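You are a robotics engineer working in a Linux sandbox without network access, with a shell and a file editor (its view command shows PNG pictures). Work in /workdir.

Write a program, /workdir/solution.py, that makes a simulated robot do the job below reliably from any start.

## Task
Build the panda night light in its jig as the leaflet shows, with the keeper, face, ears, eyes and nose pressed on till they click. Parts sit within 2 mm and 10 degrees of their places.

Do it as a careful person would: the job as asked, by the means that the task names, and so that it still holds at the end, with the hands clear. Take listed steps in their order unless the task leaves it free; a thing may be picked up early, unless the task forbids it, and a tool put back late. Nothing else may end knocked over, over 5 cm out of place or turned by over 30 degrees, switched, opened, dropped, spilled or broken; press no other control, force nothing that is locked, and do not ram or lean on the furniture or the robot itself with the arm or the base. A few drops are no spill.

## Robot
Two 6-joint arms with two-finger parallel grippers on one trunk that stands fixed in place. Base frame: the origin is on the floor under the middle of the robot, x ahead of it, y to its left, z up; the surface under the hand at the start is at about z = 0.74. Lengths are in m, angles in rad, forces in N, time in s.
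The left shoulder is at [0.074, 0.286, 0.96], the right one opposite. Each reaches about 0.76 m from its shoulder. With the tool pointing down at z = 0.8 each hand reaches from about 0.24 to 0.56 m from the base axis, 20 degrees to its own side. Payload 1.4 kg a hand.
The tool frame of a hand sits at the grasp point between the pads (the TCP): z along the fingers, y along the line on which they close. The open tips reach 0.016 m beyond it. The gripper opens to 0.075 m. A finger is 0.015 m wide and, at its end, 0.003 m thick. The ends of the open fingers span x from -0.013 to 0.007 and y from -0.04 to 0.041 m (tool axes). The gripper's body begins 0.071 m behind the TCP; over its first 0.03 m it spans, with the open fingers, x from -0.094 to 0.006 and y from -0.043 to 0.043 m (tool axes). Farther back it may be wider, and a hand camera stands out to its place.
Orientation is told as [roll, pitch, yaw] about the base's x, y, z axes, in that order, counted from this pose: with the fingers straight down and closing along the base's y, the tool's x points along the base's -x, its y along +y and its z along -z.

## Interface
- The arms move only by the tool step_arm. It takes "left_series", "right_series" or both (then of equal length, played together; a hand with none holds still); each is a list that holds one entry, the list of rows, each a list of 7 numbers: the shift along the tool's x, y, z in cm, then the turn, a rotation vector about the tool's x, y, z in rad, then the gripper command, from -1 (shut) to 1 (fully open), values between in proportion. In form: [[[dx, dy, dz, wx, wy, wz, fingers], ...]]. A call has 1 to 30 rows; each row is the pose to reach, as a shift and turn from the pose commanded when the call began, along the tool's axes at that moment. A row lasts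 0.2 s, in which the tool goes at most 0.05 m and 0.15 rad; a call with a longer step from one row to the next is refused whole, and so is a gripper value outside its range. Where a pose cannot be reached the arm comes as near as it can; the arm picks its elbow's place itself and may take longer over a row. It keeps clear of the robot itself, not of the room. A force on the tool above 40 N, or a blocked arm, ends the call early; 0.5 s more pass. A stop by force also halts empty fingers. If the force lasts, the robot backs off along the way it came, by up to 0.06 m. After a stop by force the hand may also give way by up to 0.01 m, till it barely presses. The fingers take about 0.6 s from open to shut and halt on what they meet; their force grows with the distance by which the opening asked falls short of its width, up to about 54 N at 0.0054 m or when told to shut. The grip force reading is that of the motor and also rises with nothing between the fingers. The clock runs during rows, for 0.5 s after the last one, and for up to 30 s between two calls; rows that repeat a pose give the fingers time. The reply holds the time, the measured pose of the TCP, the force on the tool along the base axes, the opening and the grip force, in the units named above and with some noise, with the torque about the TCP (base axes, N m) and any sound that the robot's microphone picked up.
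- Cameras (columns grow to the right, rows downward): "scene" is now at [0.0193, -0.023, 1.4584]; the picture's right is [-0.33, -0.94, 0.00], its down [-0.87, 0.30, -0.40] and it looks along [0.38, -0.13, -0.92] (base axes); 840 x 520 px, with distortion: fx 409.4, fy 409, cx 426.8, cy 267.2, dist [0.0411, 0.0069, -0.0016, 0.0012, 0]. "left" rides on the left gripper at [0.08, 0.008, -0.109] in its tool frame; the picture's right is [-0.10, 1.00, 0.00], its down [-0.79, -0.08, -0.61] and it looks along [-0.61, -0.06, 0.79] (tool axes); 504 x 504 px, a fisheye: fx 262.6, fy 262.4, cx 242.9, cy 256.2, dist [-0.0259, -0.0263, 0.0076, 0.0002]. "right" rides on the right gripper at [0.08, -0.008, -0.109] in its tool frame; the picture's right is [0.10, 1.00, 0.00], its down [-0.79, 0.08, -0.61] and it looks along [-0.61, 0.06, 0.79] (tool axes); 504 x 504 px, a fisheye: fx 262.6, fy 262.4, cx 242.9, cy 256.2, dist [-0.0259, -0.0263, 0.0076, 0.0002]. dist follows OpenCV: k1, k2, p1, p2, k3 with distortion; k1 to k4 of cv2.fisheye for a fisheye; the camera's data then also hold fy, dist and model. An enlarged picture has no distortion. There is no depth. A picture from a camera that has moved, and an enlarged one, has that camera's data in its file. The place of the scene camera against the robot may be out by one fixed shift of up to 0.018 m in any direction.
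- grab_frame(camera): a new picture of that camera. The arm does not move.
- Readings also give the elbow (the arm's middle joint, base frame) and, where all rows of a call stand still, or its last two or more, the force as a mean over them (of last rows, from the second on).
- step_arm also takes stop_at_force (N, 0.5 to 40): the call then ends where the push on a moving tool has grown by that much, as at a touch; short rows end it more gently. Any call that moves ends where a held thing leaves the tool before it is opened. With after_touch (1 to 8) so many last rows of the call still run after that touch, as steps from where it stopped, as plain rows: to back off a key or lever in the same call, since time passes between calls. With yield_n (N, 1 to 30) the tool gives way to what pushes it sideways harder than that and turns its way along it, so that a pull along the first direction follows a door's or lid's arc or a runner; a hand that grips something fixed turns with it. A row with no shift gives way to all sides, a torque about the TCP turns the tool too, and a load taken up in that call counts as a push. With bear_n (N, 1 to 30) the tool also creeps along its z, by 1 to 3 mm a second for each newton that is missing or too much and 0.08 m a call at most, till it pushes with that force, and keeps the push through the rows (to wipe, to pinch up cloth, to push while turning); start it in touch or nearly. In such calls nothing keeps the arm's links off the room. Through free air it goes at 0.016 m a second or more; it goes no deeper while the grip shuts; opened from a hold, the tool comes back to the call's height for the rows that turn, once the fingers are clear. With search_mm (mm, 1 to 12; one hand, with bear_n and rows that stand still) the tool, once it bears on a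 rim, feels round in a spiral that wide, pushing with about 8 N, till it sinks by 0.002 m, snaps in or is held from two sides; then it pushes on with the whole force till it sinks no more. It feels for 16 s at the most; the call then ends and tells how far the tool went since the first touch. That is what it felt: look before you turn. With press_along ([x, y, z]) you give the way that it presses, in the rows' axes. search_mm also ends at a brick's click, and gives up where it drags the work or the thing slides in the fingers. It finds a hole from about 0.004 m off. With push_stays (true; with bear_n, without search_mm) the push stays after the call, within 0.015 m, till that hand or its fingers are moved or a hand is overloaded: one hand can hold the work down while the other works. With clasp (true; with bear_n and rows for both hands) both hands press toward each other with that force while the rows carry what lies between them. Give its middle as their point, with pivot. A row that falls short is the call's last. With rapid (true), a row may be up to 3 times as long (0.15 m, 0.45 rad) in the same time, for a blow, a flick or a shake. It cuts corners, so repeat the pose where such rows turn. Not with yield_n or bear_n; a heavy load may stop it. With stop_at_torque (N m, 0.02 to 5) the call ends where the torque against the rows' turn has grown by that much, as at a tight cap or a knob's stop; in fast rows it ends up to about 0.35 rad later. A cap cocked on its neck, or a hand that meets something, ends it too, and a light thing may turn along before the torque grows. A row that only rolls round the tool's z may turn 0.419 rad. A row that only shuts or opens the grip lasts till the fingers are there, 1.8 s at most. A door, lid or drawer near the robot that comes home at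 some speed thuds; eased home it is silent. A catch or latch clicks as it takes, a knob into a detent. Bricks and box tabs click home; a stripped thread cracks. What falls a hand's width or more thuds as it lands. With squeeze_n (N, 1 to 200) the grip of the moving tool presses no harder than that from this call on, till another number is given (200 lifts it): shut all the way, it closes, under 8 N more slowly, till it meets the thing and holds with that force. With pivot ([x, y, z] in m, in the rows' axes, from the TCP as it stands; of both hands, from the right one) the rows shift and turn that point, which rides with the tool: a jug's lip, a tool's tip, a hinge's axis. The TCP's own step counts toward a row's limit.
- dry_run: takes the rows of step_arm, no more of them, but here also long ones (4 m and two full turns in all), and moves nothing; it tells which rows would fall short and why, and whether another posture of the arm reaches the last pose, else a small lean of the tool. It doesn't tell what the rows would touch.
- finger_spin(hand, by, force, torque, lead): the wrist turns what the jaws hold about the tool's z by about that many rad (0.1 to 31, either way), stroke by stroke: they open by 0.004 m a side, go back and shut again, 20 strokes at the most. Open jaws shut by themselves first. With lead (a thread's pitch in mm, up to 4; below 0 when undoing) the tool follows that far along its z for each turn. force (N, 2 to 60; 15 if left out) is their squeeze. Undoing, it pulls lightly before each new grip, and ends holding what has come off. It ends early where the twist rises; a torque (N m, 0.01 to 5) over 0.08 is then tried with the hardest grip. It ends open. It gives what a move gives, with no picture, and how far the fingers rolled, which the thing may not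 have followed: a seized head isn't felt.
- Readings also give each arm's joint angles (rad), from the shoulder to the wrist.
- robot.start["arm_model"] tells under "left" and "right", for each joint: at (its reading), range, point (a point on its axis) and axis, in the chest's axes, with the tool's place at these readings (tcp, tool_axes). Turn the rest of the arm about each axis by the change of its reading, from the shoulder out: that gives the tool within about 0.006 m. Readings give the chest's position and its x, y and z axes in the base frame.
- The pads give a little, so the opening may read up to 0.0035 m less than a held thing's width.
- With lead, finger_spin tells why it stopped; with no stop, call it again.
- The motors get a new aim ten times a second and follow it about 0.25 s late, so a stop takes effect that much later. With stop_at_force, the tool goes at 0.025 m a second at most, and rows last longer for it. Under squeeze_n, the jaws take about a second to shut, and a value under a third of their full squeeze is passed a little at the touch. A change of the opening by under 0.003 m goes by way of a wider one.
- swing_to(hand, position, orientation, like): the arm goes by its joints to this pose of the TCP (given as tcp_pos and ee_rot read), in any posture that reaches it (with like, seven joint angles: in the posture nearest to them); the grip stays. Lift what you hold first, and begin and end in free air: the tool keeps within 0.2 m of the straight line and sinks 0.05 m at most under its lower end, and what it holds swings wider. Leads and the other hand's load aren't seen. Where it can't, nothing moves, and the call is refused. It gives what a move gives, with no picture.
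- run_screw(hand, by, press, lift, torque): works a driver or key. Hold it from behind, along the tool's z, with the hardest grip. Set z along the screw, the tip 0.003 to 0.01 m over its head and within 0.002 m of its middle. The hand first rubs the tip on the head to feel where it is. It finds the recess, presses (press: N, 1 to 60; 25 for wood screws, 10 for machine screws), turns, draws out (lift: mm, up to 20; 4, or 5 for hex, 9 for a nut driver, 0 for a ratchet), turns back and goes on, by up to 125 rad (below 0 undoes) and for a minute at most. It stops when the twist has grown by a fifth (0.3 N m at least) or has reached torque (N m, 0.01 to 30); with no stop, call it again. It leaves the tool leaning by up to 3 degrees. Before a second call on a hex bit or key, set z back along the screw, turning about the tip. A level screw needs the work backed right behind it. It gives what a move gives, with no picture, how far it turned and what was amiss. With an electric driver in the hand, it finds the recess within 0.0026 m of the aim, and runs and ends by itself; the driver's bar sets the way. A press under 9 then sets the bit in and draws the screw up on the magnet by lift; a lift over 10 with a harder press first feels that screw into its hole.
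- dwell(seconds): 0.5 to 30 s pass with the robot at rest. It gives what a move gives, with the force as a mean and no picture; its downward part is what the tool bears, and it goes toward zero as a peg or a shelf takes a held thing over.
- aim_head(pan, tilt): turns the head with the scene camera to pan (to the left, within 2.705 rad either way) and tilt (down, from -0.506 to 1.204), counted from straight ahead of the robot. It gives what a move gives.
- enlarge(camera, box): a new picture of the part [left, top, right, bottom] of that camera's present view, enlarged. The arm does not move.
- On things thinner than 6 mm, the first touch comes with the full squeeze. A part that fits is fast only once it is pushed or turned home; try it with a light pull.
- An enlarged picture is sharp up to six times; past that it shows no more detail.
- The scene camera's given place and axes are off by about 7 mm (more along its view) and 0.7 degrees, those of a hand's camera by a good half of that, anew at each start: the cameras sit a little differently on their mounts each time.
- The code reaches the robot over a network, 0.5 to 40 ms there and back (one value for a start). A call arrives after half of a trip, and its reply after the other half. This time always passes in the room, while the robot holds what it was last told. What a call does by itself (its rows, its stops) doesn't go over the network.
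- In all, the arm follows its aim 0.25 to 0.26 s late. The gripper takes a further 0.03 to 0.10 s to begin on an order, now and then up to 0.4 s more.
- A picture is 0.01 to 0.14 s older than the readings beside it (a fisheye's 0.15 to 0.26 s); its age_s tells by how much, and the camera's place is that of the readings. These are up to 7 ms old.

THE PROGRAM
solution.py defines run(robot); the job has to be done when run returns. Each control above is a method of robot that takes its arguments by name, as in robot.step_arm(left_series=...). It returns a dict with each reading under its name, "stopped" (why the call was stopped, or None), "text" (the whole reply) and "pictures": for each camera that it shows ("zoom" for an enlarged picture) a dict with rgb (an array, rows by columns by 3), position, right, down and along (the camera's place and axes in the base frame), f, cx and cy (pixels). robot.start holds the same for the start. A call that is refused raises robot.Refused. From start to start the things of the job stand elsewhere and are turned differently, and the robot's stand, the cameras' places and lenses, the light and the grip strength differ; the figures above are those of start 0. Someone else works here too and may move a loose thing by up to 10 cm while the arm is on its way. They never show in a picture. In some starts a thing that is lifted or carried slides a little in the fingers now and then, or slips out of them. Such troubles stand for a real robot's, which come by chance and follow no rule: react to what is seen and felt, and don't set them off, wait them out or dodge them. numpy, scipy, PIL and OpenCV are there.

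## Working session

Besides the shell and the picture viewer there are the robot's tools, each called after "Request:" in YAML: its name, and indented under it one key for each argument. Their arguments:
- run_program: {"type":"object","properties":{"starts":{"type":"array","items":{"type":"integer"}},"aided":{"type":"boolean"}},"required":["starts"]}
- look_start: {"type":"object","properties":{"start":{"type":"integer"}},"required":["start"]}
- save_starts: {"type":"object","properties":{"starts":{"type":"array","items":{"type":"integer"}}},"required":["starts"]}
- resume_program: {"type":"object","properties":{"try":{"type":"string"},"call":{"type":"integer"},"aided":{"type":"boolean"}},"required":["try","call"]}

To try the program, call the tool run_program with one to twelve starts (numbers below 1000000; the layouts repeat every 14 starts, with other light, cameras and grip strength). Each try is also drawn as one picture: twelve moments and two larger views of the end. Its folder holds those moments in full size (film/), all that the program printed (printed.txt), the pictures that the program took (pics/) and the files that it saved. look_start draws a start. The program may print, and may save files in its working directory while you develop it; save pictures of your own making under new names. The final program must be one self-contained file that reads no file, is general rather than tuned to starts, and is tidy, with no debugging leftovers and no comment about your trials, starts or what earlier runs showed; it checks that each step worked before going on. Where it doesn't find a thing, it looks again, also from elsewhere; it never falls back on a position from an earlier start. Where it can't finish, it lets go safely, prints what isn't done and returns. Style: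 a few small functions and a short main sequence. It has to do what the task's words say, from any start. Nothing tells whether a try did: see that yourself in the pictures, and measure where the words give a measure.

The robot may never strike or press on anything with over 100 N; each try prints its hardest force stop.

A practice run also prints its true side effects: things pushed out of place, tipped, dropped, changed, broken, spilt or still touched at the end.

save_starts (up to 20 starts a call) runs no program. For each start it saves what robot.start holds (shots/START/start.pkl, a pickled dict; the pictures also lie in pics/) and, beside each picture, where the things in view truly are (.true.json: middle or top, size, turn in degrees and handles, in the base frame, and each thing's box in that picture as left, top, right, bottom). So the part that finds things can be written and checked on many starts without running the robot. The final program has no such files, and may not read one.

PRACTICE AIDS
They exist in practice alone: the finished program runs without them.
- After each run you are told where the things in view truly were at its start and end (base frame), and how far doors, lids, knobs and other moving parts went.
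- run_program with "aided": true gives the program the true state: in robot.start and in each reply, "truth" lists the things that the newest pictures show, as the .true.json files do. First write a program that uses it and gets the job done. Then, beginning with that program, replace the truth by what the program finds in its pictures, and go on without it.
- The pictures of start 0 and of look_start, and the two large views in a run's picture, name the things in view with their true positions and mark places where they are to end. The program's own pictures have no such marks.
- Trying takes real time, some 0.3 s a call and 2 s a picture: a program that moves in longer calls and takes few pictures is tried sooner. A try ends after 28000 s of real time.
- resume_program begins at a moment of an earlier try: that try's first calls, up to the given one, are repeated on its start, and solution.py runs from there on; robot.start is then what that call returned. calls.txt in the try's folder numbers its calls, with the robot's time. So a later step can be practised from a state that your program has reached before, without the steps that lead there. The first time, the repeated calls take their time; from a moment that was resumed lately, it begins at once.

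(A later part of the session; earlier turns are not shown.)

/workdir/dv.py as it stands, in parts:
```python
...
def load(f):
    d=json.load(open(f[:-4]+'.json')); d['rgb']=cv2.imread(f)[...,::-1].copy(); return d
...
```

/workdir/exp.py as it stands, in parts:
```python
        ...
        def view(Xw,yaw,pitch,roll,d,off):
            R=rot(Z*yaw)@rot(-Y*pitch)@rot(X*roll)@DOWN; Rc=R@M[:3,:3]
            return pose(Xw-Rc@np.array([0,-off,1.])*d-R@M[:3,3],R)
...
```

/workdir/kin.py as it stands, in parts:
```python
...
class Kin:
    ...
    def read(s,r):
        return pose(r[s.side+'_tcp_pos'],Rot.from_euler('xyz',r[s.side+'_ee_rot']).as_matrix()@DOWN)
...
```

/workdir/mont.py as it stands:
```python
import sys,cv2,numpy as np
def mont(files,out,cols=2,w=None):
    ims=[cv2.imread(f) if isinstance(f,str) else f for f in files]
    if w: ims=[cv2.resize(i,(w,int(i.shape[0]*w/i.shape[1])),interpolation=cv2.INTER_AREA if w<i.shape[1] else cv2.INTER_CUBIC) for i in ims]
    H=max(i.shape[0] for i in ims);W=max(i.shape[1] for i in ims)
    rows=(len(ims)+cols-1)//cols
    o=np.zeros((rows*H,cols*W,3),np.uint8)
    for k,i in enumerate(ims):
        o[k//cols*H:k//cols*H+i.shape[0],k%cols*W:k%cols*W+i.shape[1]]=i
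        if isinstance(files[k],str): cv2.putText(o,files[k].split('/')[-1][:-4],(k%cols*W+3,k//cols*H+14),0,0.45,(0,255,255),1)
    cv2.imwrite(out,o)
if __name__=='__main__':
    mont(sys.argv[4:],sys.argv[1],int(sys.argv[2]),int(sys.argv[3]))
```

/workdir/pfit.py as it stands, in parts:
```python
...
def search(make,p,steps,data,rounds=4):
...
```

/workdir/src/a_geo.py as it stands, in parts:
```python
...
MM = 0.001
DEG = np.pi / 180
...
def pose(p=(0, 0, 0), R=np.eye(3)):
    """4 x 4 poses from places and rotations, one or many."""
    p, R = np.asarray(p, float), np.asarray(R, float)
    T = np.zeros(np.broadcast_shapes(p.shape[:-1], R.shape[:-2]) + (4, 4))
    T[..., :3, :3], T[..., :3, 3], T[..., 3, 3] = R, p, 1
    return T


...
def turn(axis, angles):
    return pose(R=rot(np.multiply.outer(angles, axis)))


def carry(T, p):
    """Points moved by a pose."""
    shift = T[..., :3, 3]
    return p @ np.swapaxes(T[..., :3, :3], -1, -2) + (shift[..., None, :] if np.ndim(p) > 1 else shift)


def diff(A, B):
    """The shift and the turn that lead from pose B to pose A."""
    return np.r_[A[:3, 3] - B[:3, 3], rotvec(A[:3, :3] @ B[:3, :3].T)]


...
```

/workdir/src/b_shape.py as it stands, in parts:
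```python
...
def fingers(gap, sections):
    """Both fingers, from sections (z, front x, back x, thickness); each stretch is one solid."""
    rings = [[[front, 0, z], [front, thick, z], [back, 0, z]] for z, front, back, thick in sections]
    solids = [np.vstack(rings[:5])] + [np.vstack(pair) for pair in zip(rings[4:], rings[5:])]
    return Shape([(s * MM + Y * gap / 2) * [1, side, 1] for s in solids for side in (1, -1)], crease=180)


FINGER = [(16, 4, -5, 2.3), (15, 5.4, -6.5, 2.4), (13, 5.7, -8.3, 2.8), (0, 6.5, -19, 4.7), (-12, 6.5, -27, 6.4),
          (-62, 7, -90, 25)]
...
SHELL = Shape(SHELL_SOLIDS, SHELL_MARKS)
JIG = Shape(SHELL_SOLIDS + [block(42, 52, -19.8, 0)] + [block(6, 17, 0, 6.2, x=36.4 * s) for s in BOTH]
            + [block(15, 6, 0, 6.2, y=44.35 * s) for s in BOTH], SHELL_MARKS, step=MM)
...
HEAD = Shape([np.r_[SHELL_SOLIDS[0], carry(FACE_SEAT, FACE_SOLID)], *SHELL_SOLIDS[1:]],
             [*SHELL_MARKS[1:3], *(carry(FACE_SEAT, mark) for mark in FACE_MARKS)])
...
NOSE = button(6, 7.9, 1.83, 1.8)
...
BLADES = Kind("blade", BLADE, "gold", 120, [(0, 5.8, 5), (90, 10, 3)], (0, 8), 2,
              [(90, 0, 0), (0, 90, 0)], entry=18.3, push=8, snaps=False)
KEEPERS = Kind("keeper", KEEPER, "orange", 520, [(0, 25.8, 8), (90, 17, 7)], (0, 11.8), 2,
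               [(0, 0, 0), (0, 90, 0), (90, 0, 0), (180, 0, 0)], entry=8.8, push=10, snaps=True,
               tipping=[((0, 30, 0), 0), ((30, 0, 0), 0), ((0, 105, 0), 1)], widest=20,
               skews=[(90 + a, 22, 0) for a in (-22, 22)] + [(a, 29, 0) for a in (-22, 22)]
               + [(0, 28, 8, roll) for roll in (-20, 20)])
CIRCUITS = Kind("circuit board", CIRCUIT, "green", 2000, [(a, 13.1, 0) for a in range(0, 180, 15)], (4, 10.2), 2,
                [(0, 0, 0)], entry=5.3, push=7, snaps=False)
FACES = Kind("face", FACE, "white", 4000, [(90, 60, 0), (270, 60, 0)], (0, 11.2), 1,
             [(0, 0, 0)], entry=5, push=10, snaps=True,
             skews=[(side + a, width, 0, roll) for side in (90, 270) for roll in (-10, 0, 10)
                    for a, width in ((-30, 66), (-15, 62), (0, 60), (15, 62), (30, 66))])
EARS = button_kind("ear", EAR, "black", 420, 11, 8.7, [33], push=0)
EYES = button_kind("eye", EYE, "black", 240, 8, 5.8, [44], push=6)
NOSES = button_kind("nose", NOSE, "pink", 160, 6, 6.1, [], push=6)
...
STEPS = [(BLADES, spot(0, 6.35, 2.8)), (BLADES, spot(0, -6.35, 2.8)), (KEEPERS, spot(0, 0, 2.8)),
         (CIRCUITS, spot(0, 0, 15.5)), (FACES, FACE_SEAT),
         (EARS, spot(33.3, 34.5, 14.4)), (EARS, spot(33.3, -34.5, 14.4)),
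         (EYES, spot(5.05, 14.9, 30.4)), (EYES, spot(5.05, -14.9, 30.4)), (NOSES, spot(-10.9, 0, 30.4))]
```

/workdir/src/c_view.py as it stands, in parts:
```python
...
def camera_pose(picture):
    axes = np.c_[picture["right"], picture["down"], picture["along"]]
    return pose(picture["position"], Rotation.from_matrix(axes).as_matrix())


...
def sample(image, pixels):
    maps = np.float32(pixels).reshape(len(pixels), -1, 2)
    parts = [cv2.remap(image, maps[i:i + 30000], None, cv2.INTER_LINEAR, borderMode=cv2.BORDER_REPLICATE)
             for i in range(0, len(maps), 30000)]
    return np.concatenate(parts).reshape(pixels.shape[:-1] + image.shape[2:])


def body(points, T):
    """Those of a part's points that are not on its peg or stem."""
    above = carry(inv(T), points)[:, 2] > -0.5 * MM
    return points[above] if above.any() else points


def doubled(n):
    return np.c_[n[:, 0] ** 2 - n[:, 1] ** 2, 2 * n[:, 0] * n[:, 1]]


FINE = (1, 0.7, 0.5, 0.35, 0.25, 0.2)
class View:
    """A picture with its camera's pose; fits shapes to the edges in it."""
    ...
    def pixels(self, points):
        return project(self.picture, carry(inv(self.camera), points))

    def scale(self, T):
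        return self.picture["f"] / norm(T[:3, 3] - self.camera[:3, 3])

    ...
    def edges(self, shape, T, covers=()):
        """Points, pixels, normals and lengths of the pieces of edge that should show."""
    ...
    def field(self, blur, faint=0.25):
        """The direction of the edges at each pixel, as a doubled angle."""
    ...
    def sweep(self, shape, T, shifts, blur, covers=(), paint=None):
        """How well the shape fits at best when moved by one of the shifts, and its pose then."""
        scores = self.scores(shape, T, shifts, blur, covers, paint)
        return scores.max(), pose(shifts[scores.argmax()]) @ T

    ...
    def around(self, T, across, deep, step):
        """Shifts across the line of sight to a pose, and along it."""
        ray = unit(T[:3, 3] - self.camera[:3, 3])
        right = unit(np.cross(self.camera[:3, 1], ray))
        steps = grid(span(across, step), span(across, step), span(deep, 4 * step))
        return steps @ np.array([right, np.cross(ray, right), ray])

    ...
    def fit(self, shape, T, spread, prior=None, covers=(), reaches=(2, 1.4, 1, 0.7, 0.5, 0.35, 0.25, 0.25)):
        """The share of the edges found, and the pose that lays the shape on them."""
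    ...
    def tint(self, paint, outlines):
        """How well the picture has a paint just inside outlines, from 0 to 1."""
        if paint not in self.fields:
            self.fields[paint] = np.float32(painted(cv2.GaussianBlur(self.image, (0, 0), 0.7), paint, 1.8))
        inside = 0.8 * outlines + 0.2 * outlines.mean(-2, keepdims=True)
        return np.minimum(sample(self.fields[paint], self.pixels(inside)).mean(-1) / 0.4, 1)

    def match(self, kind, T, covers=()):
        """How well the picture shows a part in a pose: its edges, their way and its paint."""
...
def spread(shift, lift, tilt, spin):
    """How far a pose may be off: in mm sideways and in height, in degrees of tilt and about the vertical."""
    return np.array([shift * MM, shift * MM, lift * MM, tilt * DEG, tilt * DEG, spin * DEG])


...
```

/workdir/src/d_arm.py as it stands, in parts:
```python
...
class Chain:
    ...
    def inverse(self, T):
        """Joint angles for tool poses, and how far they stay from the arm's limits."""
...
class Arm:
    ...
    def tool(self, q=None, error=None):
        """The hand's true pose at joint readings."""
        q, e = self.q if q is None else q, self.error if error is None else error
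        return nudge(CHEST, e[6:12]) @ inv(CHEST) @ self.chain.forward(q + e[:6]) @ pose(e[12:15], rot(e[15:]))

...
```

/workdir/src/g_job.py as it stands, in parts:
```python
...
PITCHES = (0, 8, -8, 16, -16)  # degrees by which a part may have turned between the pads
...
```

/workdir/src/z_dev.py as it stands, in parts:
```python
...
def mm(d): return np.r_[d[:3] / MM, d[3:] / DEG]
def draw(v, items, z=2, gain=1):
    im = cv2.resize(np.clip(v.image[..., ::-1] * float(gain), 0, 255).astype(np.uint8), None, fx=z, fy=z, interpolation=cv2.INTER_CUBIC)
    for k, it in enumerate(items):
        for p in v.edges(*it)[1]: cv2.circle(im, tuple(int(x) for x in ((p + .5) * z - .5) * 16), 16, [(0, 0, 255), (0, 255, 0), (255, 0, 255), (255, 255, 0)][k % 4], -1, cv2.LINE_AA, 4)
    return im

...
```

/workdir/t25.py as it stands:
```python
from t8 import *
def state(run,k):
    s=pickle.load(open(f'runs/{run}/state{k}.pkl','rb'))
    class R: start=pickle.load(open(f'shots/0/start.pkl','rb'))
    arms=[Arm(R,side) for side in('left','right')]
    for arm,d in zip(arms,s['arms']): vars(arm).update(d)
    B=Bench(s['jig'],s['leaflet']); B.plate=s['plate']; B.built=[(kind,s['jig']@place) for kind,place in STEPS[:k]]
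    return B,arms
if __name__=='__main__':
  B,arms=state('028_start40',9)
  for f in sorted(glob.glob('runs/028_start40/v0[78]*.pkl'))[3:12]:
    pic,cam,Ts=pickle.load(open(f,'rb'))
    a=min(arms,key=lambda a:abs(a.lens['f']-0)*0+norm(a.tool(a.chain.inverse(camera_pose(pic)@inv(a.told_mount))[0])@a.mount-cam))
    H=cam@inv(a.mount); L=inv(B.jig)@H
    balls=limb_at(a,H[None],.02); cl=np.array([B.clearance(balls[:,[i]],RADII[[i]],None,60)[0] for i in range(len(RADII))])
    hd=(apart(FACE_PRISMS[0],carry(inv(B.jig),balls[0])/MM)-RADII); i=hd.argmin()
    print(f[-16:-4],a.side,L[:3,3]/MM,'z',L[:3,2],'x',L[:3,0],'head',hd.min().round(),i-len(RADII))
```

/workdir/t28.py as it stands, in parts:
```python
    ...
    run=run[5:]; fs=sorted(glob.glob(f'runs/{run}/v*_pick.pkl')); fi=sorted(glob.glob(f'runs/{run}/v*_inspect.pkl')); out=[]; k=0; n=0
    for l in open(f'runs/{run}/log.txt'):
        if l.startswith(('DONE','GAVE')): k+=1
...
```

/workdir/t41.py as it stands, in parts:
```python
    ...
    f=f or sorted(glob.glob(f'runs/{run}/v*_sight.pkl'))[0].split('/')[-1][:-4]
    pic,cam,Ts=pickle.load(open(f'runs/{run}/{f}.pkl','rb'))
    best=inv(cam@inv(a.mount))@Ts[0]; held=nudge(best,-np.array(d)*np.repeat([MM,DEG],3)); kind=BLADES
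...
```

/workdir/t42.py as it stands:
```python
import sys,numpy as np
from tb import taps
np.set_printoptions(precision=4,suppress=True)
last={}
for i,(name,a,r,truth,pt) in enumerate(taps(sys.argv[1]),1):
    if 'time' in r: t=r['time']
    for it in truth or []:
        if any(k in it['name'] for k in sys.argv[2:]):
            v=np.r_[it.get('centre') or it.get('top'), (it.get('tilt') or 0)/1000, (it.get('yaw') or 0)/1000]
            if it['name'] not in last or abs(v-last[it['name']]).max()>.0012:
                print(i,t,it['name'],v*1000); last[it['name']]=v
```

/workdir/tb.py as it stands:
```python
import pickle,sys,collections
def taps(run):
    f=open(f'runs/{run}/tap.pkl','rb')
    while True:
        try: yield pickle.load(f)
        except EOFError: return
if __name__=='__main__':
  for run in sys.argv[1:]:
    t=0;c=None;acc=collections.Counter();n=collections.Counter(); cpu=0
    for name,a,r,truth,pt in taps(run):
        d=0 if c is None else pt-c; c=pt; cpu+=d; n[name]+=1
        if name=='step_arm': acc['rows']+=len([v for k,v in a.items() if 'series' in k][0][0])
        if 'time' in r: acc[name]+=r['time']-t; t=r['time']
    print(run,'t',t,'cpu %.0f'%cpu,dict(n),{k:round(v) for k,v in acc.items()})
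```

View /workdir/m.png

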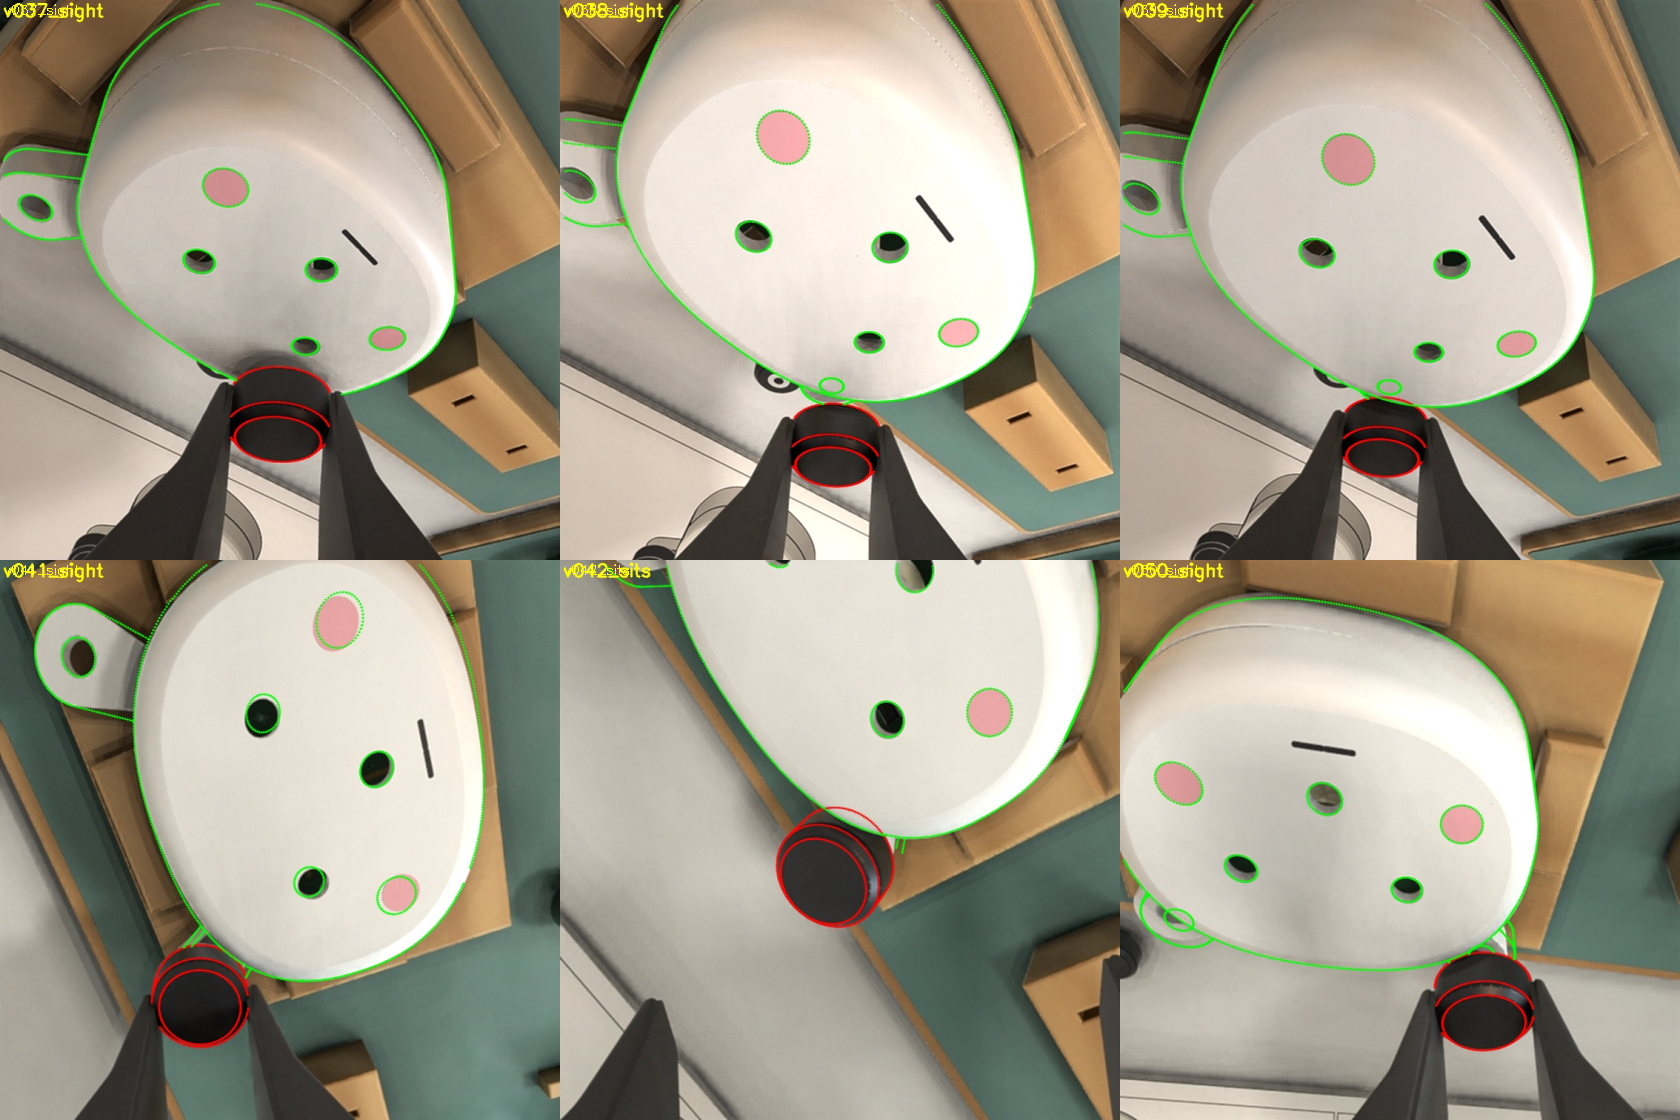

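```bash
cd /workdir && cat dv.py; cat > t44.py <<'E'
from t25 import *
import re,time
def cases(pattern):
    for d in sorted(glob.glob(pattern)):
        run=d.split('/')[1]
        try: B,arms=state(run,5)
        except FileNotFoundError: continue
        log=open(d+'/log.txt').read().split('\n'); k=0; n=0; seq=[]
        for l in log:
            if l.startswith('DONE') or l.startswith('GAVE UP'): k+=1
            if re.match(r'  (sight|sits|thumb|lost) ',l): seq.append(k)
        fs=sorted(f for f in glob.glob(d+'/v*.pkl') if re.search('sight|sits|thumb|lost',f))
        if len(fs)!=len(seq): print('skip',run,len(fs),len(seq)); continue
        for f,k in zip(fs,seq):
            if k<5 or k>9 or 'lost' in f: continue
            pic,cam,Ts=pickle.load(open(f,'rb')); kind=STEPS[k][0]
            a=min(arms,key=lambda a:norm(a.tool(a.chain.inverse(camera_pose(pic)@inv(a.told_mount))[0])@a.mount-cam))
            gap=.075 if 'sits' in f else {EARS:.0205,EYES:.0147,NOSES:.0107}[kind] if 'sight' in f else .045*(kind is EARS)
            v=View(pic,cam,[(fingers(gap,FINGER),cam@inv(a.mount))])
            covers=[(kind.shape,Ts[0])]+[(kd.shape,B.jig@p) for kd,p in STEPS[5:k]]
            yield f,v,B.jig,covers,Ts[-1],k
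def quality(v,T,covers):
    p,u,n,l=v.edges(HEAD,T,covers); return np.average((sample(v.field(0,.12),u)*doubled(n)).sum(1),weights=l)
def cur(view,jig,covers):
    T=view.sweep(HEAD,jig,view.around(jig,7*MM,3*MM,.7*MM),1.2*MM,covers)[1]
    share,T=view.fit(HEAD,T,spread(3,3,2.5,1.5),covers=covers)
    return view.fit(HEAD,T,spread(1,.5,.3,1),covers=covers,reaches=FINE)
def new(view,jig,covers):
    fits=[]
    for a in (-3,0,3):
        T=view.sweep(HEAD,jig@turn(Z,a*DEG),view.around(jig,7*MM,3*MM,.7*MM),1.2*MM,covers)[1]
        fits.append(view.fit(HEAD,T,spread(3,3,2.5,2),covers=covers))
    return view.fit(HEAD,max(fits,key=lambda f:f[0])[1],spread(1,.5,.3,1),covers=covers,reaches=FINE)
if __name__=='__main__':
  n=0
  for f,v,jig,covers,T0,k in cases('runs/037_start[45][82]'):
    t=time.time(); (s1,T1),(s2,T2)=cur(v,jig,covers),new(v,jig,covers); P=STEPS[k][1]; d=mm(diff(T2@P,T1@P)); n+=1
    if norm(d[:3])>.7: print(f[5:-4],k,'%.2f %.2f q %.2f %.2f'%(s1,s2,quality(v,T1,covers),quality(v,T2,covers)),mm(diff(T1@P,jig@P)),d,'%.1f'%(time.time()-t))
  print(n)
E
python3 t44.py
```

```text
import os; os.environ["OMP_NUM_THREADS"]=os.environ["OPENBLAS_NUM_THREADS"]="1"
import glob, json, sys
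for f in sorted(glob.glob('/workdir/src/[a-w]_*.py'))+['/workdir/src/z_dev.py']: exec(compile(open(f).read(), f, 'exec'))
from mont import mont
from plot import plot
def load(f):
    d=json.load(open(f[:-4]+'.json')); d['rgb']=cv2.imread(f)[...,::-1].copy(); return d
def ortho(v,T,xr,yr,res,grid=0.02,gain=1):
    xs=np.arange(xr[1],xr[0],-res); ys=np.arange(yr[1],yr[0],-res)
    P=np.stack([*np.meshgrid(xs,ys,indexing='ij'),np.zeros((len(xs),len(ys)))],-1)
    im=np.clip(sample(v.image,v.pixels(carry(T,P.reshape(-1,3))).reshape(len(xs),len(ys),2))[...,::-1]*gain,0,255).astype(np.uint8).copy()
    if grid:
        o=im.copy()
        for x in np.arange(np.ceil(xr[0]/grid),xr[1]/grid)*grid:
            r=int(round((xr[1]-x)/res)); cv2.line(o,(0,r),(9999,r),(255,255,0),1); cv2.putText(im,f'{x*1e3:.0f}',(2,r-2),0,.4,(0,255,255),1)
        for y in np.arange(np.ceil(yr[0]/grid),yr[1]/grid)*grid:
            r=int(round((yr[1]-y)/res)); cv2.line(o,(r,0),(r,9999),(255,255,0),1); cv2.putText(im,f'{y*1e3:.0f}',(r+2,12),0,.4,(0,255,255),1)
        im=cv2.addWeighted(im,.75,o,.25,0)
    return im
037_start48/v039_sight 5 0.55 0.75 q 0.71 0.73 [0.43 0.39 2.98 0.93 1.15 0.21] [-1.15  1.69 -0.41 -0.32 -1.38  2.09] 2.3
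037_start48/v040_sight 5 0.55 0.77 q 0.72 0.77 [0.84 0.24 3.51 0.9  1.07 0.19] [-1.21  1.66 -0.45 -0.5  -1.27  2.12] 1.4
037_start48/v041_sight 5 0.56 0.78 q 0.72 0.78 [ 0.22 -1.18  3.52  0.82  1.07 -0.11] [-1.22  1.66 -0.5  -0.6  -1.2   2.14] 1.5
037_start48/v054_sight 5 0.47 0.67 q 0.66 0.72 [ 0.23 -0.94  2.35  0.32  0.19  0.11] [-1.47  1.36 -0.16 -0.5  -0.2   2.38] 1.7
037_start48/v057_sight 5 0.53 0.64 q 0.64 0.71 [-1.21 -2.06  0.9  -0.29  1.45  0.28] [-1.15  1.35  0.81  0.38 -1.79  2.18] 1.5
037_start48/v060_sight 5 0.50 0.67 q 0.69 0.73 [-1.11 -1.75  2.1  -0.38  1.1   0.5 ] [-0.6   1.14  0.2   0.07 -0.97  1.73] 1.5
037_start48/v061_sight 5 0.53 0.68 q 0.68 0.72 [-1.57 -1.92  1.29 -1.1   1.77  0.86] [-0.6   1.12  1.27  0.92 -1.75  1.67] 1.4
037_start48/v062_sight 5 0.51 0.66 q 0.67 0.70 [-0.99 -2.06  2.01  0.45  0.08  0.24] [-1.27  1.28 -0.32 -0.62 -0.18  2.22] 1.6
037_start48/v065_sits 5 0.72 0.81 q 0.84 0.84 [ 0.75 -1.01  4.3  -0.37 -1.99  1.02] [-0.09  1.55 -2.42 -0.19  0.96  1.84] 1.5
037_start48/v068_sight 5 0.58 0.73 q 0.74 0.77 [ 1.16 -0.02  1.28 -0.05  0.98  0.03] [-1.72  1.38  0.6   0.65 -0.71  2.36] 1.8
037_start48/v069_sight 5 0.62 0.75 q 0.77 0.74 [ 1.03  0.11  1.46 -0.57  1.38  0.2 ] [-1.54  1.7   1.65  1.76 -1.97  2.5 ] 1.5
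037_start48/v070_sight 5 0.55 0.78 q 0.72 0.78 [-0.11  0.44  1.12 -0.97  2.17  1.04] [-1.    1.56  1.41  1.85 -2.47  2.04] 1.5
037_start48/v071_sight 5 0.55 0.77 q 0.72 0.79 [-0.08 -0.3   3.74  0.79  1.28  0.74] [-1.22  1.63 -0.51 -0.3  -1.2   2.11] 1.6
037_start48/v094_sight 6 0.70 0.85 q 0.84 0.85 [ 0.86  2.55  0.66 -1.1   0.15  5.17] [ 0.11  0.42 -0.98  0.74  1.4   0.5 ] 1.1
037_start48/v096_sight 6 0.44 0.82 q 0.63 0.83 [ 0.23  1.85  2.47 -2.07 -2.72  4.  ] [ 0.97  1.8  -2.88  1.73  4.35  2.52] 1.1
037_start48/v097_sits 6 0.61 0.83 q 0.81 0.95 [ 4.48  0.99 -0.64 -0.54  0.76  3.68] [-0.49  1.77  2.94  0.03 -0.78  1.99] 1.0
037_start48/v102_sight 7 0.51 0.78 q 0.73 0.82 [-2.2  -2.28 -1.11  0.84  2.29  2.93] [-1.25  0.7   0.63 -0.84 -0.44  3.26] 1.4
037_start48/v103_sight 7 0.39 0.78 q 0.56 0.81 [-0.53 -1.13  2.89  0.55  1.8   0.79] [-2.83 -0.16 -1.83 -0.63 -0.12  5.46] 1.4
037_start48/v104_sight 7 0.56 0.77 q 0.71 0.84 [ 0.   -3.72 -0.4  -1.1   2.59  2.81] [-1.43  0.09  0.94  1.12 -0.56  3.04] 1.4
037_start48/v105_sight 7 0.50 0.75 q 0.63 0.81 [ 0.02 -2.71 -0.47 -2.1   2.87  2.2 ] [-1.81 -0.03  1.54  2.21 -1.04  3.7 ] 1.3
037_start48/v108_sight 8 0.64 0.77 q 0.84 0.86 [ 1.42 -2.7  -1.36  0.07 -1.25  4.73] [ 0.19  0.69  0.6  -0.46  0.99  0.85] 1.3
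037_start48/v113_sight 9 0.63 0.75 q 0.72 0.80 [-2.84 -2.57 -1.7   3.4   1.17  1.51] [ 0.48 -0.14  1.15 -3.15 -0.75  3.37] 1.4
037_start48/v114_sight 9 0.45 0.73 q 0.65 0.80 [-2.42 -2.32 -3.11  0.09  0.34  0.19] [ 0.82 -0.8   3.3  -0.22  0.66  5.06] 1.7
037_start48/v115_sight 9 0.42 0.77 q 0.63 0.82 [-0.71 -4.71 -3.33 -0.13  0.46  0.23] [ 0.35 -0.69  2.21  0.28 -0.34  4.22] 1.6
037_start52/v046_sight 5 0.46 0.70 q 0.55 0.77 [ 1.88 -1.46  1.23 -1.66  1.64 -1.94] [ 0.31  0.35 -1.96 -0.96  2.84  0.3 ] 0.9
037_start52/v050_sight 5 0.43 0.72 q 0.51 0.79 [ 1.95 -1.36  1.55 -0.9   0.46 -2.12] [ 0.45  0.16 -2.15 -1.21  3.4   0.06] 0.9
037_start52/v052_sight 5 0.36 0.37 q 0.42 0.42 [ 2.05 -0.21  1.53 -2.63  1.59  0.26] [-1.    0.99  1.16  0.79 -1.94  1.67] 1.0
037_start52/v094_sits 8 0.78 0.82 q 0.93 0.92 [-1.32 -0.61  2.69  0.2  -0.13 -1.05] [-0.46  0.3   0.8  -0.03  0.3   0.27] 1.3
037_start52/v100_sits 9 0.68 0.72 q 0.92 0.87 [-1.43 -1.    1.07 -0.16  0.15 -0.81] [-0.96  0.36  0.99  0.38 -0.45  1.11] 1.3
114
```

```bash
cd /workdir && cat > t45.py <<'E'
from t25 import *
import re,time
def cases(pattern,ks):
    for d in sorted(glob.glob(pattern)):
        run=d.split('/')[1]
        try: B,arms=state(run,0)
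        except FileNotFoundError: continue
        log=open(d+'/log.txt').read().split('\n'); k=0; n=0; seq=[]
        for l in log:
            if l.startswith('DONE') or l.startswith('GAVE UP'): k+=1
            if re.match(r'  (sight|sits|thumb|lost) ',l): seq.append(k)
        fs=sorted(f for f in glob.glob(d+'/v*.pkl') if re.search('sight|sits|thumb|lost',f))
        if len(fs)!=len(seq): print('skip',run,len(fs),len(seq)); continue
        for f,k in zip(fs,seq):
            if k not in ks or 'lost' in f: continue
            pic,cam,Ts=pickle.load(open(f,'rb')); kind=STEPS[k][0]
            a=min(arms,key=lambda a:norm(a.tool(a.chain.inverse(camera_pose(pic)@inv(a.told_mount))[0])@a.mount-cam))
            gap=.075 if 'sits' in f else {EARS:.0205,EYES:.0147,NOSES:.0107,BLADES:.0055,KEEPERS:.016,CIRCUITS:.012,FACES:.059}[kind] if 'sight' in f else .045*(kind is EARS)
            v=View(pic,cam,[(fingers(gap,FINGER),cam@inv(a.mount))])
            covers=[(kind.shape,Ts[0])]+[(kd.shape,B.jig@p) for kd,p in STEPS[5*(k>4):k]]
            yield f,v,B.jig,covers,Ts[-1],k
def cur(view,jig,covers):
    T=view.sweep(JIG,jig,view.around(jig,7*MM,3*MM,.7*MM),1.2*MM,covers)[1]
    share,T=view.fit(JIG,T,spread(3,3,1,1.5),covers=covers)
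    return view.fit(SHELL,T,spread(1,.5,.3,1),covers=covers,reaches=FINE),T
def hyp(view,T,covers):
    return max((view.fit(SHELL,T@turn(Z,a*DEG),spread(1,.5,.3,1),covers=covers,reaches=FINE) for a in (0,2.5,-2.5,5,-5)),key=lambda f:f[0])
def only(view,jig,covers):
    fits=[]
    for a in (-3,0,3):
        T=view.sweep(SHELL,jig@turn(Z,a*DEG),view.around(jig,7*MM,3*MM,.7*MM),1.2*MM,covers)[1]
        fits.append(view.fit(SHELL,T,spread(3,3,1.5,2),covers=covers))
    return view.fit(SHELL,max(fits,key=lambda f:f[0])[1],spread(1,.5,.3,1),covers=covers,reaches=FINE)
if __name__=='__main__':
  rows=[]
  for f,v,jig,covers,T0,k in cases(sys.argv[1],range(5)):
    (s1,T1),TJ=cur(v,jig,covers); s2,T2=hyp(v,TJ,covers); s3,T3=only(v,jig,covers); d=mm(diff(T2,T1)); e=mm(diff(T3,T2))
    rows.append([s1,s2,s3,norm(d[:3]),abs(d[5]),norm(e[:3]),abs(e[5])])
    if abs(d[5])>.7 or norm(e[:3])>1.5: print(f[5:-4],k,'%.2f %.2f %.2f'%(s1,s2,s3),'yaw %.1f'%mm(diff(T1,jig))[5],d.round(1),e.round(1))
  print(len(rows),np.mean(rows,0),np.percentile(rows,[5,50,95],axis=0))
E
(python3 t45.py 'runs/037_start[45][82]' > a.txt &  python3 t45.py 'runs/032_start[56][93]' > b.txt; wait); cat a.txt b.txt
```

```text
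037_start48/v020_sight 2 0.56 0.64 0.67 yaw -2.2 [ 0.1  0.3  0.2  0.2 -0.2 -0.8] [-0.  -0.5 -0.4 -0.7 -0.6  0. ]
037_start48/v023_sight 3 0.48 0.63 0.65 yaw -0.9 [ 0.1 -0.2  0.7 -0.  -0.1 -1.7] [ 0.1 -0.   0.5 -0.6  0.1  0.2]
037_start48/v024_sight 3 0.54 0.68 0.70 yaw -0.9 [ 0.1 -0.2  0.6  0.1 -0.1 -1.5] [ 0.3 -0.   0.7 -0.7 -0.2  0.4]
037_start48/v025_sight 3 0.57 0.66 0.69 yaw -1.4 [-0.1 -0.1  0.2 -0.1  0.1 -0.8] [ 0.1  0.   0.4 -0.4  0.   0.3]
037_start48/v029_sight 4 0.14 0.95 0.96 yaw 0.1 [-0.4 -0.3  0.1 -0.  -0.  -2. ] [-0.1  0.   0.3 -0.3  0.3 -0.1]
36 [0.66 0.7  0.71 0.07 0.22 0.2  0.14] [[0.45 0.64 0.65 0.   0.   0.01 0.  ]
 [0.7  0.71 0.71 0.   0.03 0.07 0.05]
 [0.74 0.75 0.76 0.55 1.53 0.66 0.35]]
032_start59/v037_sight 1 0.59 0.64 0.59 yaw 0.3 [-0.3  0.3 -0.1  0.1  0.   0.9] [ 0.3 -0.1  0.1 -0.1 -0.  -0.9]
032_start59/v044_sight 1 0.58 0.58 0.58 yaw 0.3 [ 0.5  0.8 -0.  -0.1 -0.1 -5.2] [-0.5 -0.8  0.   0.1  0.1  5.2]
47 [0.69 0.69 0.7  0.03 0.15 0.27 0.21] [[0.59 0.6  0.6  0.   0.   0.02 0.01]
 [0.7  0.71 0.71 0.   0.   0.27 0.03]
 [0.74 0.74 0.75 0.04 0.22 0.71 0.7 ]]
```

```bash
cd /workdir && cat > t46.py <<'E'
from t45 import *
def old(view,jig,covers,closed):
    coarse, fine = (HEAD, HEAD) if closed else (JIG, SHELL)
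    T = view.sweep(coarse, jig, view.around(jig, 7 * MM, 3 * MM, 0.7 * MM), 1.2 * MM, covers)[1]
    share, T = view.fit(coarse, T, spread(3, 3, 2.5 if closed else 1, 1.5), covers=covers)
    return view.fit(fine, T, spread(1, 0.5, 0.3, 1), covers=covers, reaches=FINE)
def new(view,jig,covers,closed):
    work,give=(HEAD,spread(3,3,2.5,2)) if closed else (SHELL,spread(3,3,1,2))
    shifts=view.around(jig,7*MM,3*MM,.7*MM)
    fits=[view.fit(work,view.sweep(work,jig@turn(Z,a*DEG),shifts,1.2*MM,covers)[1],give,covers=covers) for a in (-3.5,0,3.5)]
    T=max(fits,key=lambda f:f[0])[1]
    return view.fit(work,T,spread(1,.5,.3,1),covers=covers,reaches=FINE),view.fit(work,T,give,covers=covers)
rows=[]
for f,v,jig,covers,T0,k in cases(sys.argv[1],eval(sys.argv[2])):
    s1,T1=old(v,jig,covers,k>4); (s2,T2),(s3,T3)=new(v,jig,covers,k>4); P=STEPS[k][1]; d=mm(diff(T2@P,T1@P)); e=mm(diff(T3@P,T2@P))
    rows.append([s1,s2,s3,norm(d[:3]),abs(d[5]),norm(e[:3]),abs(e[5])])
    if k==4 and norm(d[:3])>.8 or s2<s1-.03 or norm(e[:3])>.8: print(f[5:-4],k,'%.2f %.2f %.2f'%(s1,s2,s3),mm(diff(T1@P,jig@P)).round(1),d.round(1),e.round(1))
print(len(rows),np.mean(rows,0),np.percentile(rows,[5,50,95],axis=0))
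E
(python3 t46.py 'runs/0[23]*_start*' '[4]' > a.txt &  python3 t46.py 'runs/037_start[45][823]' '[5,6,7]' > b.txt; wait); cat a.txt b.txt | grep -v skip
```

```text
028_start22/v025_sight 4 0.53 0.67 0.67 [-0.  -2.1  0.7  0.3 -0.2  0.9] [ 2.3  2.1 -1.9 -1.3 -0.  -2.9] [-0.  -0.   0.1 -0.1  0.  -0. ]
028_start40/v033_sight 4 0.74 0.74 0.74 [-2.   3.2  0.8 -0.3 -0.6  0.4] [-0.   0.1  0.9  0.1  1.1 -0. ] [ 0.   0.   0.1 -0.1  0.2 -0. ]
028_start44/v030_sight 4 0.70 0.79 0.80 [-1.5 -1.6 -1.3 -0.   0.6 -0.8] [ 0.2 -0.2  1.1 -0.6 -0.6 -0.5] [ 0.  -0.   0.1 -0.  -0.  -0. ]
030_start49/v024_sight 4 0.87 0.84 0.84 [-1.7  2.3  0.5 -0.1 -0.3  0.3] [-0.   0.   0.8 -0.3  0.4  0.1] [ 0.   0.   0.  -0.   0.1 -0. ]
032_start55/v031_sight 4 0.48 0.60 0.59 [ 1.6 -2.6 -0.2 -0.2  0.  -0. ] [-0.1 -0.7  0.6  0.3  0.2  1.5] [-0.  -0.   0.1  0.1 -0.   0. ]
032_start55/v032_sight 4 0.49 0.49 0.49 [ 0.3 -0.4  0.9  0.  -0.1  1.1] [ 0.3 -1.   0.5 -0.1 -0.  -0.3] [ 0. -0. -0. -0.  0.  0.]
032_start59/v063_sight 4 0.64 0.69 0.69 [ 0.3 -1.   1.9 -0.3  0.5 -0. ] [-0.1 -0.1 -1.3  0.3 -0.2  0.5] [ 0.   0.1  0.1  0.   0.2 -0.1]
032_start63/v024_sight 4 0.65 0.73 0.79 [ 0.2 -1.5  0.1 -0.2  0.4 -0.8] [ 1.6 -1.9  3.6 -0.3  0.4  4.3] [ 0.   0.   0.3  0.   0.7 -0.1]
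037_start52/v033_sight 4 0.35 0.60 0.61 [-1.3  0.6 -0.  -1.1 -0.1  0. ] [ 0.6  0.1  1.1  2.9 -0.   1.8] [ 0.   0.  -0.3  0.5 -0.   0.1]
15 [0.6  0.72 0.72 1.17 1.   0.11 0.03] [[0.29 0.56 0.56 0.11 0.01 0.01 0.  ]
 [0.64 0.73 0.73 0.93 0.48 0.1  0.02]
 [0.88 0.91 0.91 3.85 3.34 0.29 0.08]]
037_start52/v046_sight 5 0.46 0.57 0.70 [ 1.9 -1.5  1.2 -1.7  1.6 -1.9] [ 0.7 -1.3 -1.2 -2.   1.8 -1.5] [-0.4  1.5 -0.8  1.1  1.1  1.7]
037_start52/v050_sight 5 0.43 0.57 0.72 [ 2.  -1.4  1.5 -0.9  0.5 -2.1] [ 0.8 -1.3 -1.4 -2.2  2.4 -1.6] [-0.3  1.5 -0.7  1.1  1.   1.6]
037_start52/v051_sight 5 0.40 0.40 0.41 [ 2.3 -0.   0.9 -3.6  3.7  0.2] [-0.1  0.1  0.1  0.2 -0.1  0.2] [ 0.6 -0.8 -0.7 -0.8  1.3 -1.2]
037_start52/v052_sight 5 0.36 0.37 0.36 [ 2.1 -0.2  1.5 -2.6  1.6  0.3] [-0.  0.  0.  0. -0.  0.] [ 0.7 -0.8 -0.8 -0.6  1.6 -1.3]
111 [0.69 0.73 0.74 0.5  0.51 0.1  0.07] [[0.46 0.57 0.57 0.   0.   0.   0.  ]
 [0.7  0.73 0.73 0.02 0.01 0.01 0.  ]
 [0.89 0.88 0.88 2.35 2.53 0.53 0.3 ]]
```

```bash
cd /workdir && R=runs/037_start52; ls $R | grep askew.jpg; grep -B7 -A3 askew $R/log.txt | cut -c1-150; python3 t42.py 037_start52 nose | head -40; python3 mont.py m.png 2 700 $R/*askew.jpg
```

```text
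v099_askew.jpg
v107_askew.jpg
seen pink[77, -187]180
inspect nose 0.93 [  74.52 -187.44  -26.03] tilt 0
PLAN nose 3.6 right seat lean [7.58 7.5 ] grip [ 2.4   0.   18.02] 0.012 endtilt 0 t 1619.0
  pick 0.87 [-0.34 -1.93 -0.2  -0.12 -0.36  0.43] 0.024
  left [0.33 0.01 0.6 ]
  gap 0.0115 0.012 43.0
  held 0.16 [ 0.04 -0.1   0.08  0.11  0.25 -0.01]
TROUBLE the nose is askew in the fingers
  sits 0.0 [-3.06 -3.05 -0.04  0.36 -0.3  -0.04]
seen pink[30, -130]170
inspect nose 0.92 [  29.5  -129.92  -14.07] tilt 90
--
  gap 0.0107 0.012 42.4
inspect nose 0.97 [-32.17 178.35 -14.34] tilt 0
PLAN nose 1.7 left seat lean [0.26 0.26] grip [-1.   -0.   18.05] 0.012 endtilt 0 t 1935.7
  pick 0.91 [-2.49  4.24 -0.4  -0.22  0.92 -0.23] 0.028
  left [ 0.07 -0.99 -0.7 ]
  gap 0.0105 0.012 38.9
  held 0.14 [ 0.34 -0.17  0.21 -0.05 -0.45 -0.  ]
TROUBLE the nose is askew in the fingers
  sits 0.0 [-3.05 -3.25  0.02  1.25 -0.17 -0.02]
seen pink[-92, 40]144
inspect nose 0.0 [-105.58   26.65  -14.03] tilt 0
1 1.4 pink panda nose [ 510. -191.  747.    0.  -50.]
582 1648.7 pink panda nose [ 511. -190.  751.   33.  -53.]
583 1650.7 pink panda nose [ 510. -191.  774.   33.  -53.]
584 1656.4 pink panda nose [417. -12. 832.  35.  81.]
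585 1660.5 pink panda nose [416.  -6. 819.  33.  81.]
586 1665.1 pink panda nose [418.  -4. 825.  32.  81.]
587 1669.7 pink panda nose [415.  -8. 818.  34.  82.]
588 1674.3 pink panda nose [419.  -4. 825.  32.  81.]
590 1676.5 pink panda nose [418.  -5. 848.  32.  81.]
591 1683.1 pink panda nose [ 245. -395. 1004.   33.  -38.]
592 1684.9 pink panda nose [ 206. -401. 1007.   33.  -52.]
594 1692.3 pink panda nose [ 463. -136.  805.   33.  -77.]
596 1697.2 pink panda nose [ 470. -132.  772.   33.  -76.]
597 1701.6 pink panda nose [ 467. -132.  770.   32.  -77.]
598 1706.0 pink panda nose [ 469. -132.  772.   33.  -76.]
599 1710.4 pink panda nose [ 469. -132.  764.   33.  -76.]
601 1712.7 pink panda nose [ 465. -134.  758.   90.  -22.]
621 1790.6 pink panda nose [ 463. -135.  781.   90.  -22.]
622 1795.8 pink panda nose [ 342.   35.  806.   90. -126.]
623 1799.8 pink panda nose [ 339.   34.  766.   90. -126.]
624 1804.3 pink panda nose [ 339.   33.  768.   90. -126.]
625 1808.7 pink panda nose [ 339.   34.  765.   90. -126.]
626 1813.1 pink panda nose [ 340.   34.  767.   90. -126.]
627 1817.4 pink panda nose [ 340.   34.  759.   90. -126.]
645 1897.7 pink panda nose [ 338.   32.  760.   90. -126.]
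646 1899.6 pink panda nose [ 338.   32.  784.   90. -126.]
647 1906.2 pink panda nose [401. 180. 809.   1.  77.]
648 1910.2 pink panda nose [405. 174. 768.   0.  76.]
649 1914.8 pink panda nose [404. 173. 764.   0.  76.]
650 1919.2 pink panda nose [405. 175. 759.   1.  76.]
665 1961.8 pink panda nose [408. 173. 760.   2.  83.]
666 1963.5 pink panda nose [408. 173. 783.   2.  83.]
667 1970.1 pink panda nose [ 423.   -1.  849.    1. -104.]
669 1975.1 pink panda nose [ 419.   -6.  815.    1. -103.]
670 1979.6 pink panda nose [ 421.   -8.  817.    1. -103.]
671 1984.2 pink panda nose [ 419.   -8.  818.    0. -103.]
672 1988.8 pink panda nose [ 419.   -7.  814.    0. -103.]
674 1990.9 pink panda nose [ 419.   -6.  834.    0. -103.]
675 1997.5 pink panda nose [ 248.  387.  998.    0. -144.]
676 1999.1 pink panda nose [ 212.  391. 1003.    3. -148.]
```

View /workdir/m.png

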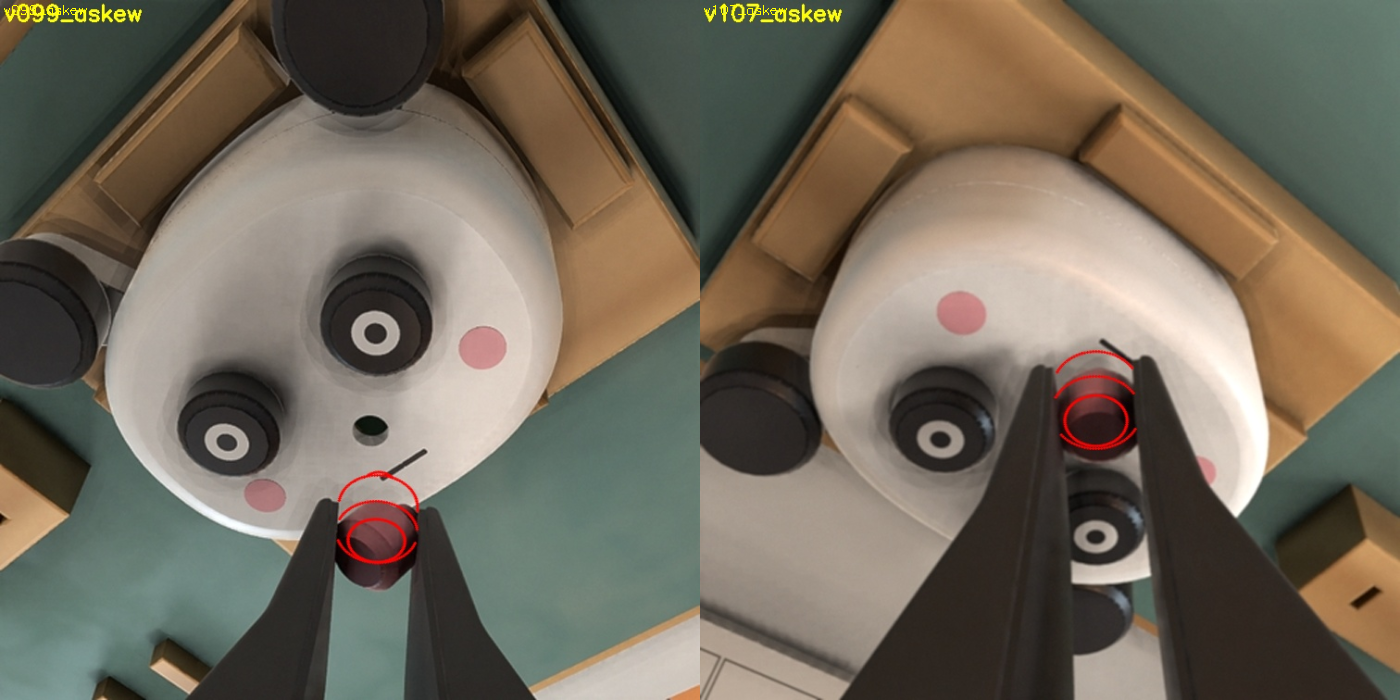

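```bash
cd /workdir && cat > t47.py <<'E'
from t25 import *
run,f,gap='037_start52','v107_askew',.0105
B,arms=state(run,9); a=arms[0]; kind=NOSES
pic,cam,Ts=pickle.load(open(f'runs/{run}/{f}.pkl','rb'))
held=inv(cam@inv(a.mount))@Ts[0]; print(held[:3,3]/MM)
close=View(pic,a.mount,[(fingers(gap+MM,FINGER),np.eye(4))]); give=np.array([0.8*MM,0.5*MM,0.8*MM,0.7*DEG,3*DEG,0.7*DEG])
middle=pose(carry(held,kind.shape.middle)); out=[]
for pitch in PITCHES:
    T=middle@turn(Y,pitch*DEG)@inv(middle)@held; sh=close.around(T,6.5*MM,0,.3*MM)
    s,T=close.sweep(kind.shape,T,sh[abs(sh[:,1])<MM],.6*MM,paint=kind.paint); T=close.fit(kind.shape,T,give,reaches=FINE)[1]
    p,u,n,l=close.edges(kind.shape,T)
    print(pitch,round(s,2),round(close.match(kind,T),2),mm(diff(T,held)),'tint',close.tint('pink',body(p,T)),'seen',l.sum()/close.scale(T)/(4.25*MM*np.sqrt(kind.area))); out.append(T)
c=close.pixels(carry(held,kind.shape.middle)).astype(int)*4
ims=[draw(close,[(NOSE,X_)],4,2)[c[1]-250:c[1]+250,c[0]-200:c[0]+200] for X_ in out[:3]]+[draw(close,[],4,2)[c[1]-250:c[1]+250,c[0]-200:c[0]+200]]
m=cv2.resize(close.fields['pink']*255,None,fx=4,fy=4)[c[1]-250:c[1]+250,c[0]-200:c[0]+200]
cv2.imwrite('m.png',np.hstack(ims+[np.dstack([m]*3).astype(np.uint8)]))
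E
python3 t47.py
```

```text
[-0.59 -0.17 17.56]
0 0.36 0.49 [-1.99  0.1  -1.25  0.13 -1.05  0.01] tint 1.0 seen 1.2695486341957078
8 0.39 0.48 [-1.2   0.12 -1.01 -0.09  4.63 -0.  ] tint 1.0 seen 1.3187546882040213
-8 0.3 0.32 [ 1.72 -0.45  1.29  0.04 -7.95  0.  ] tint 1.0 seen 1.4364539540327423
16 0.27 0.35 [-1.02  0.24 -0.87  0.02 16.54 -0.  ] tint 1.0 seen 1.232226888665377
-16 0.31 0.4 [  0.84   0.09   0.67   0.08 -17.02   0.01] tint 1.0 seen 1.395207651521114
```

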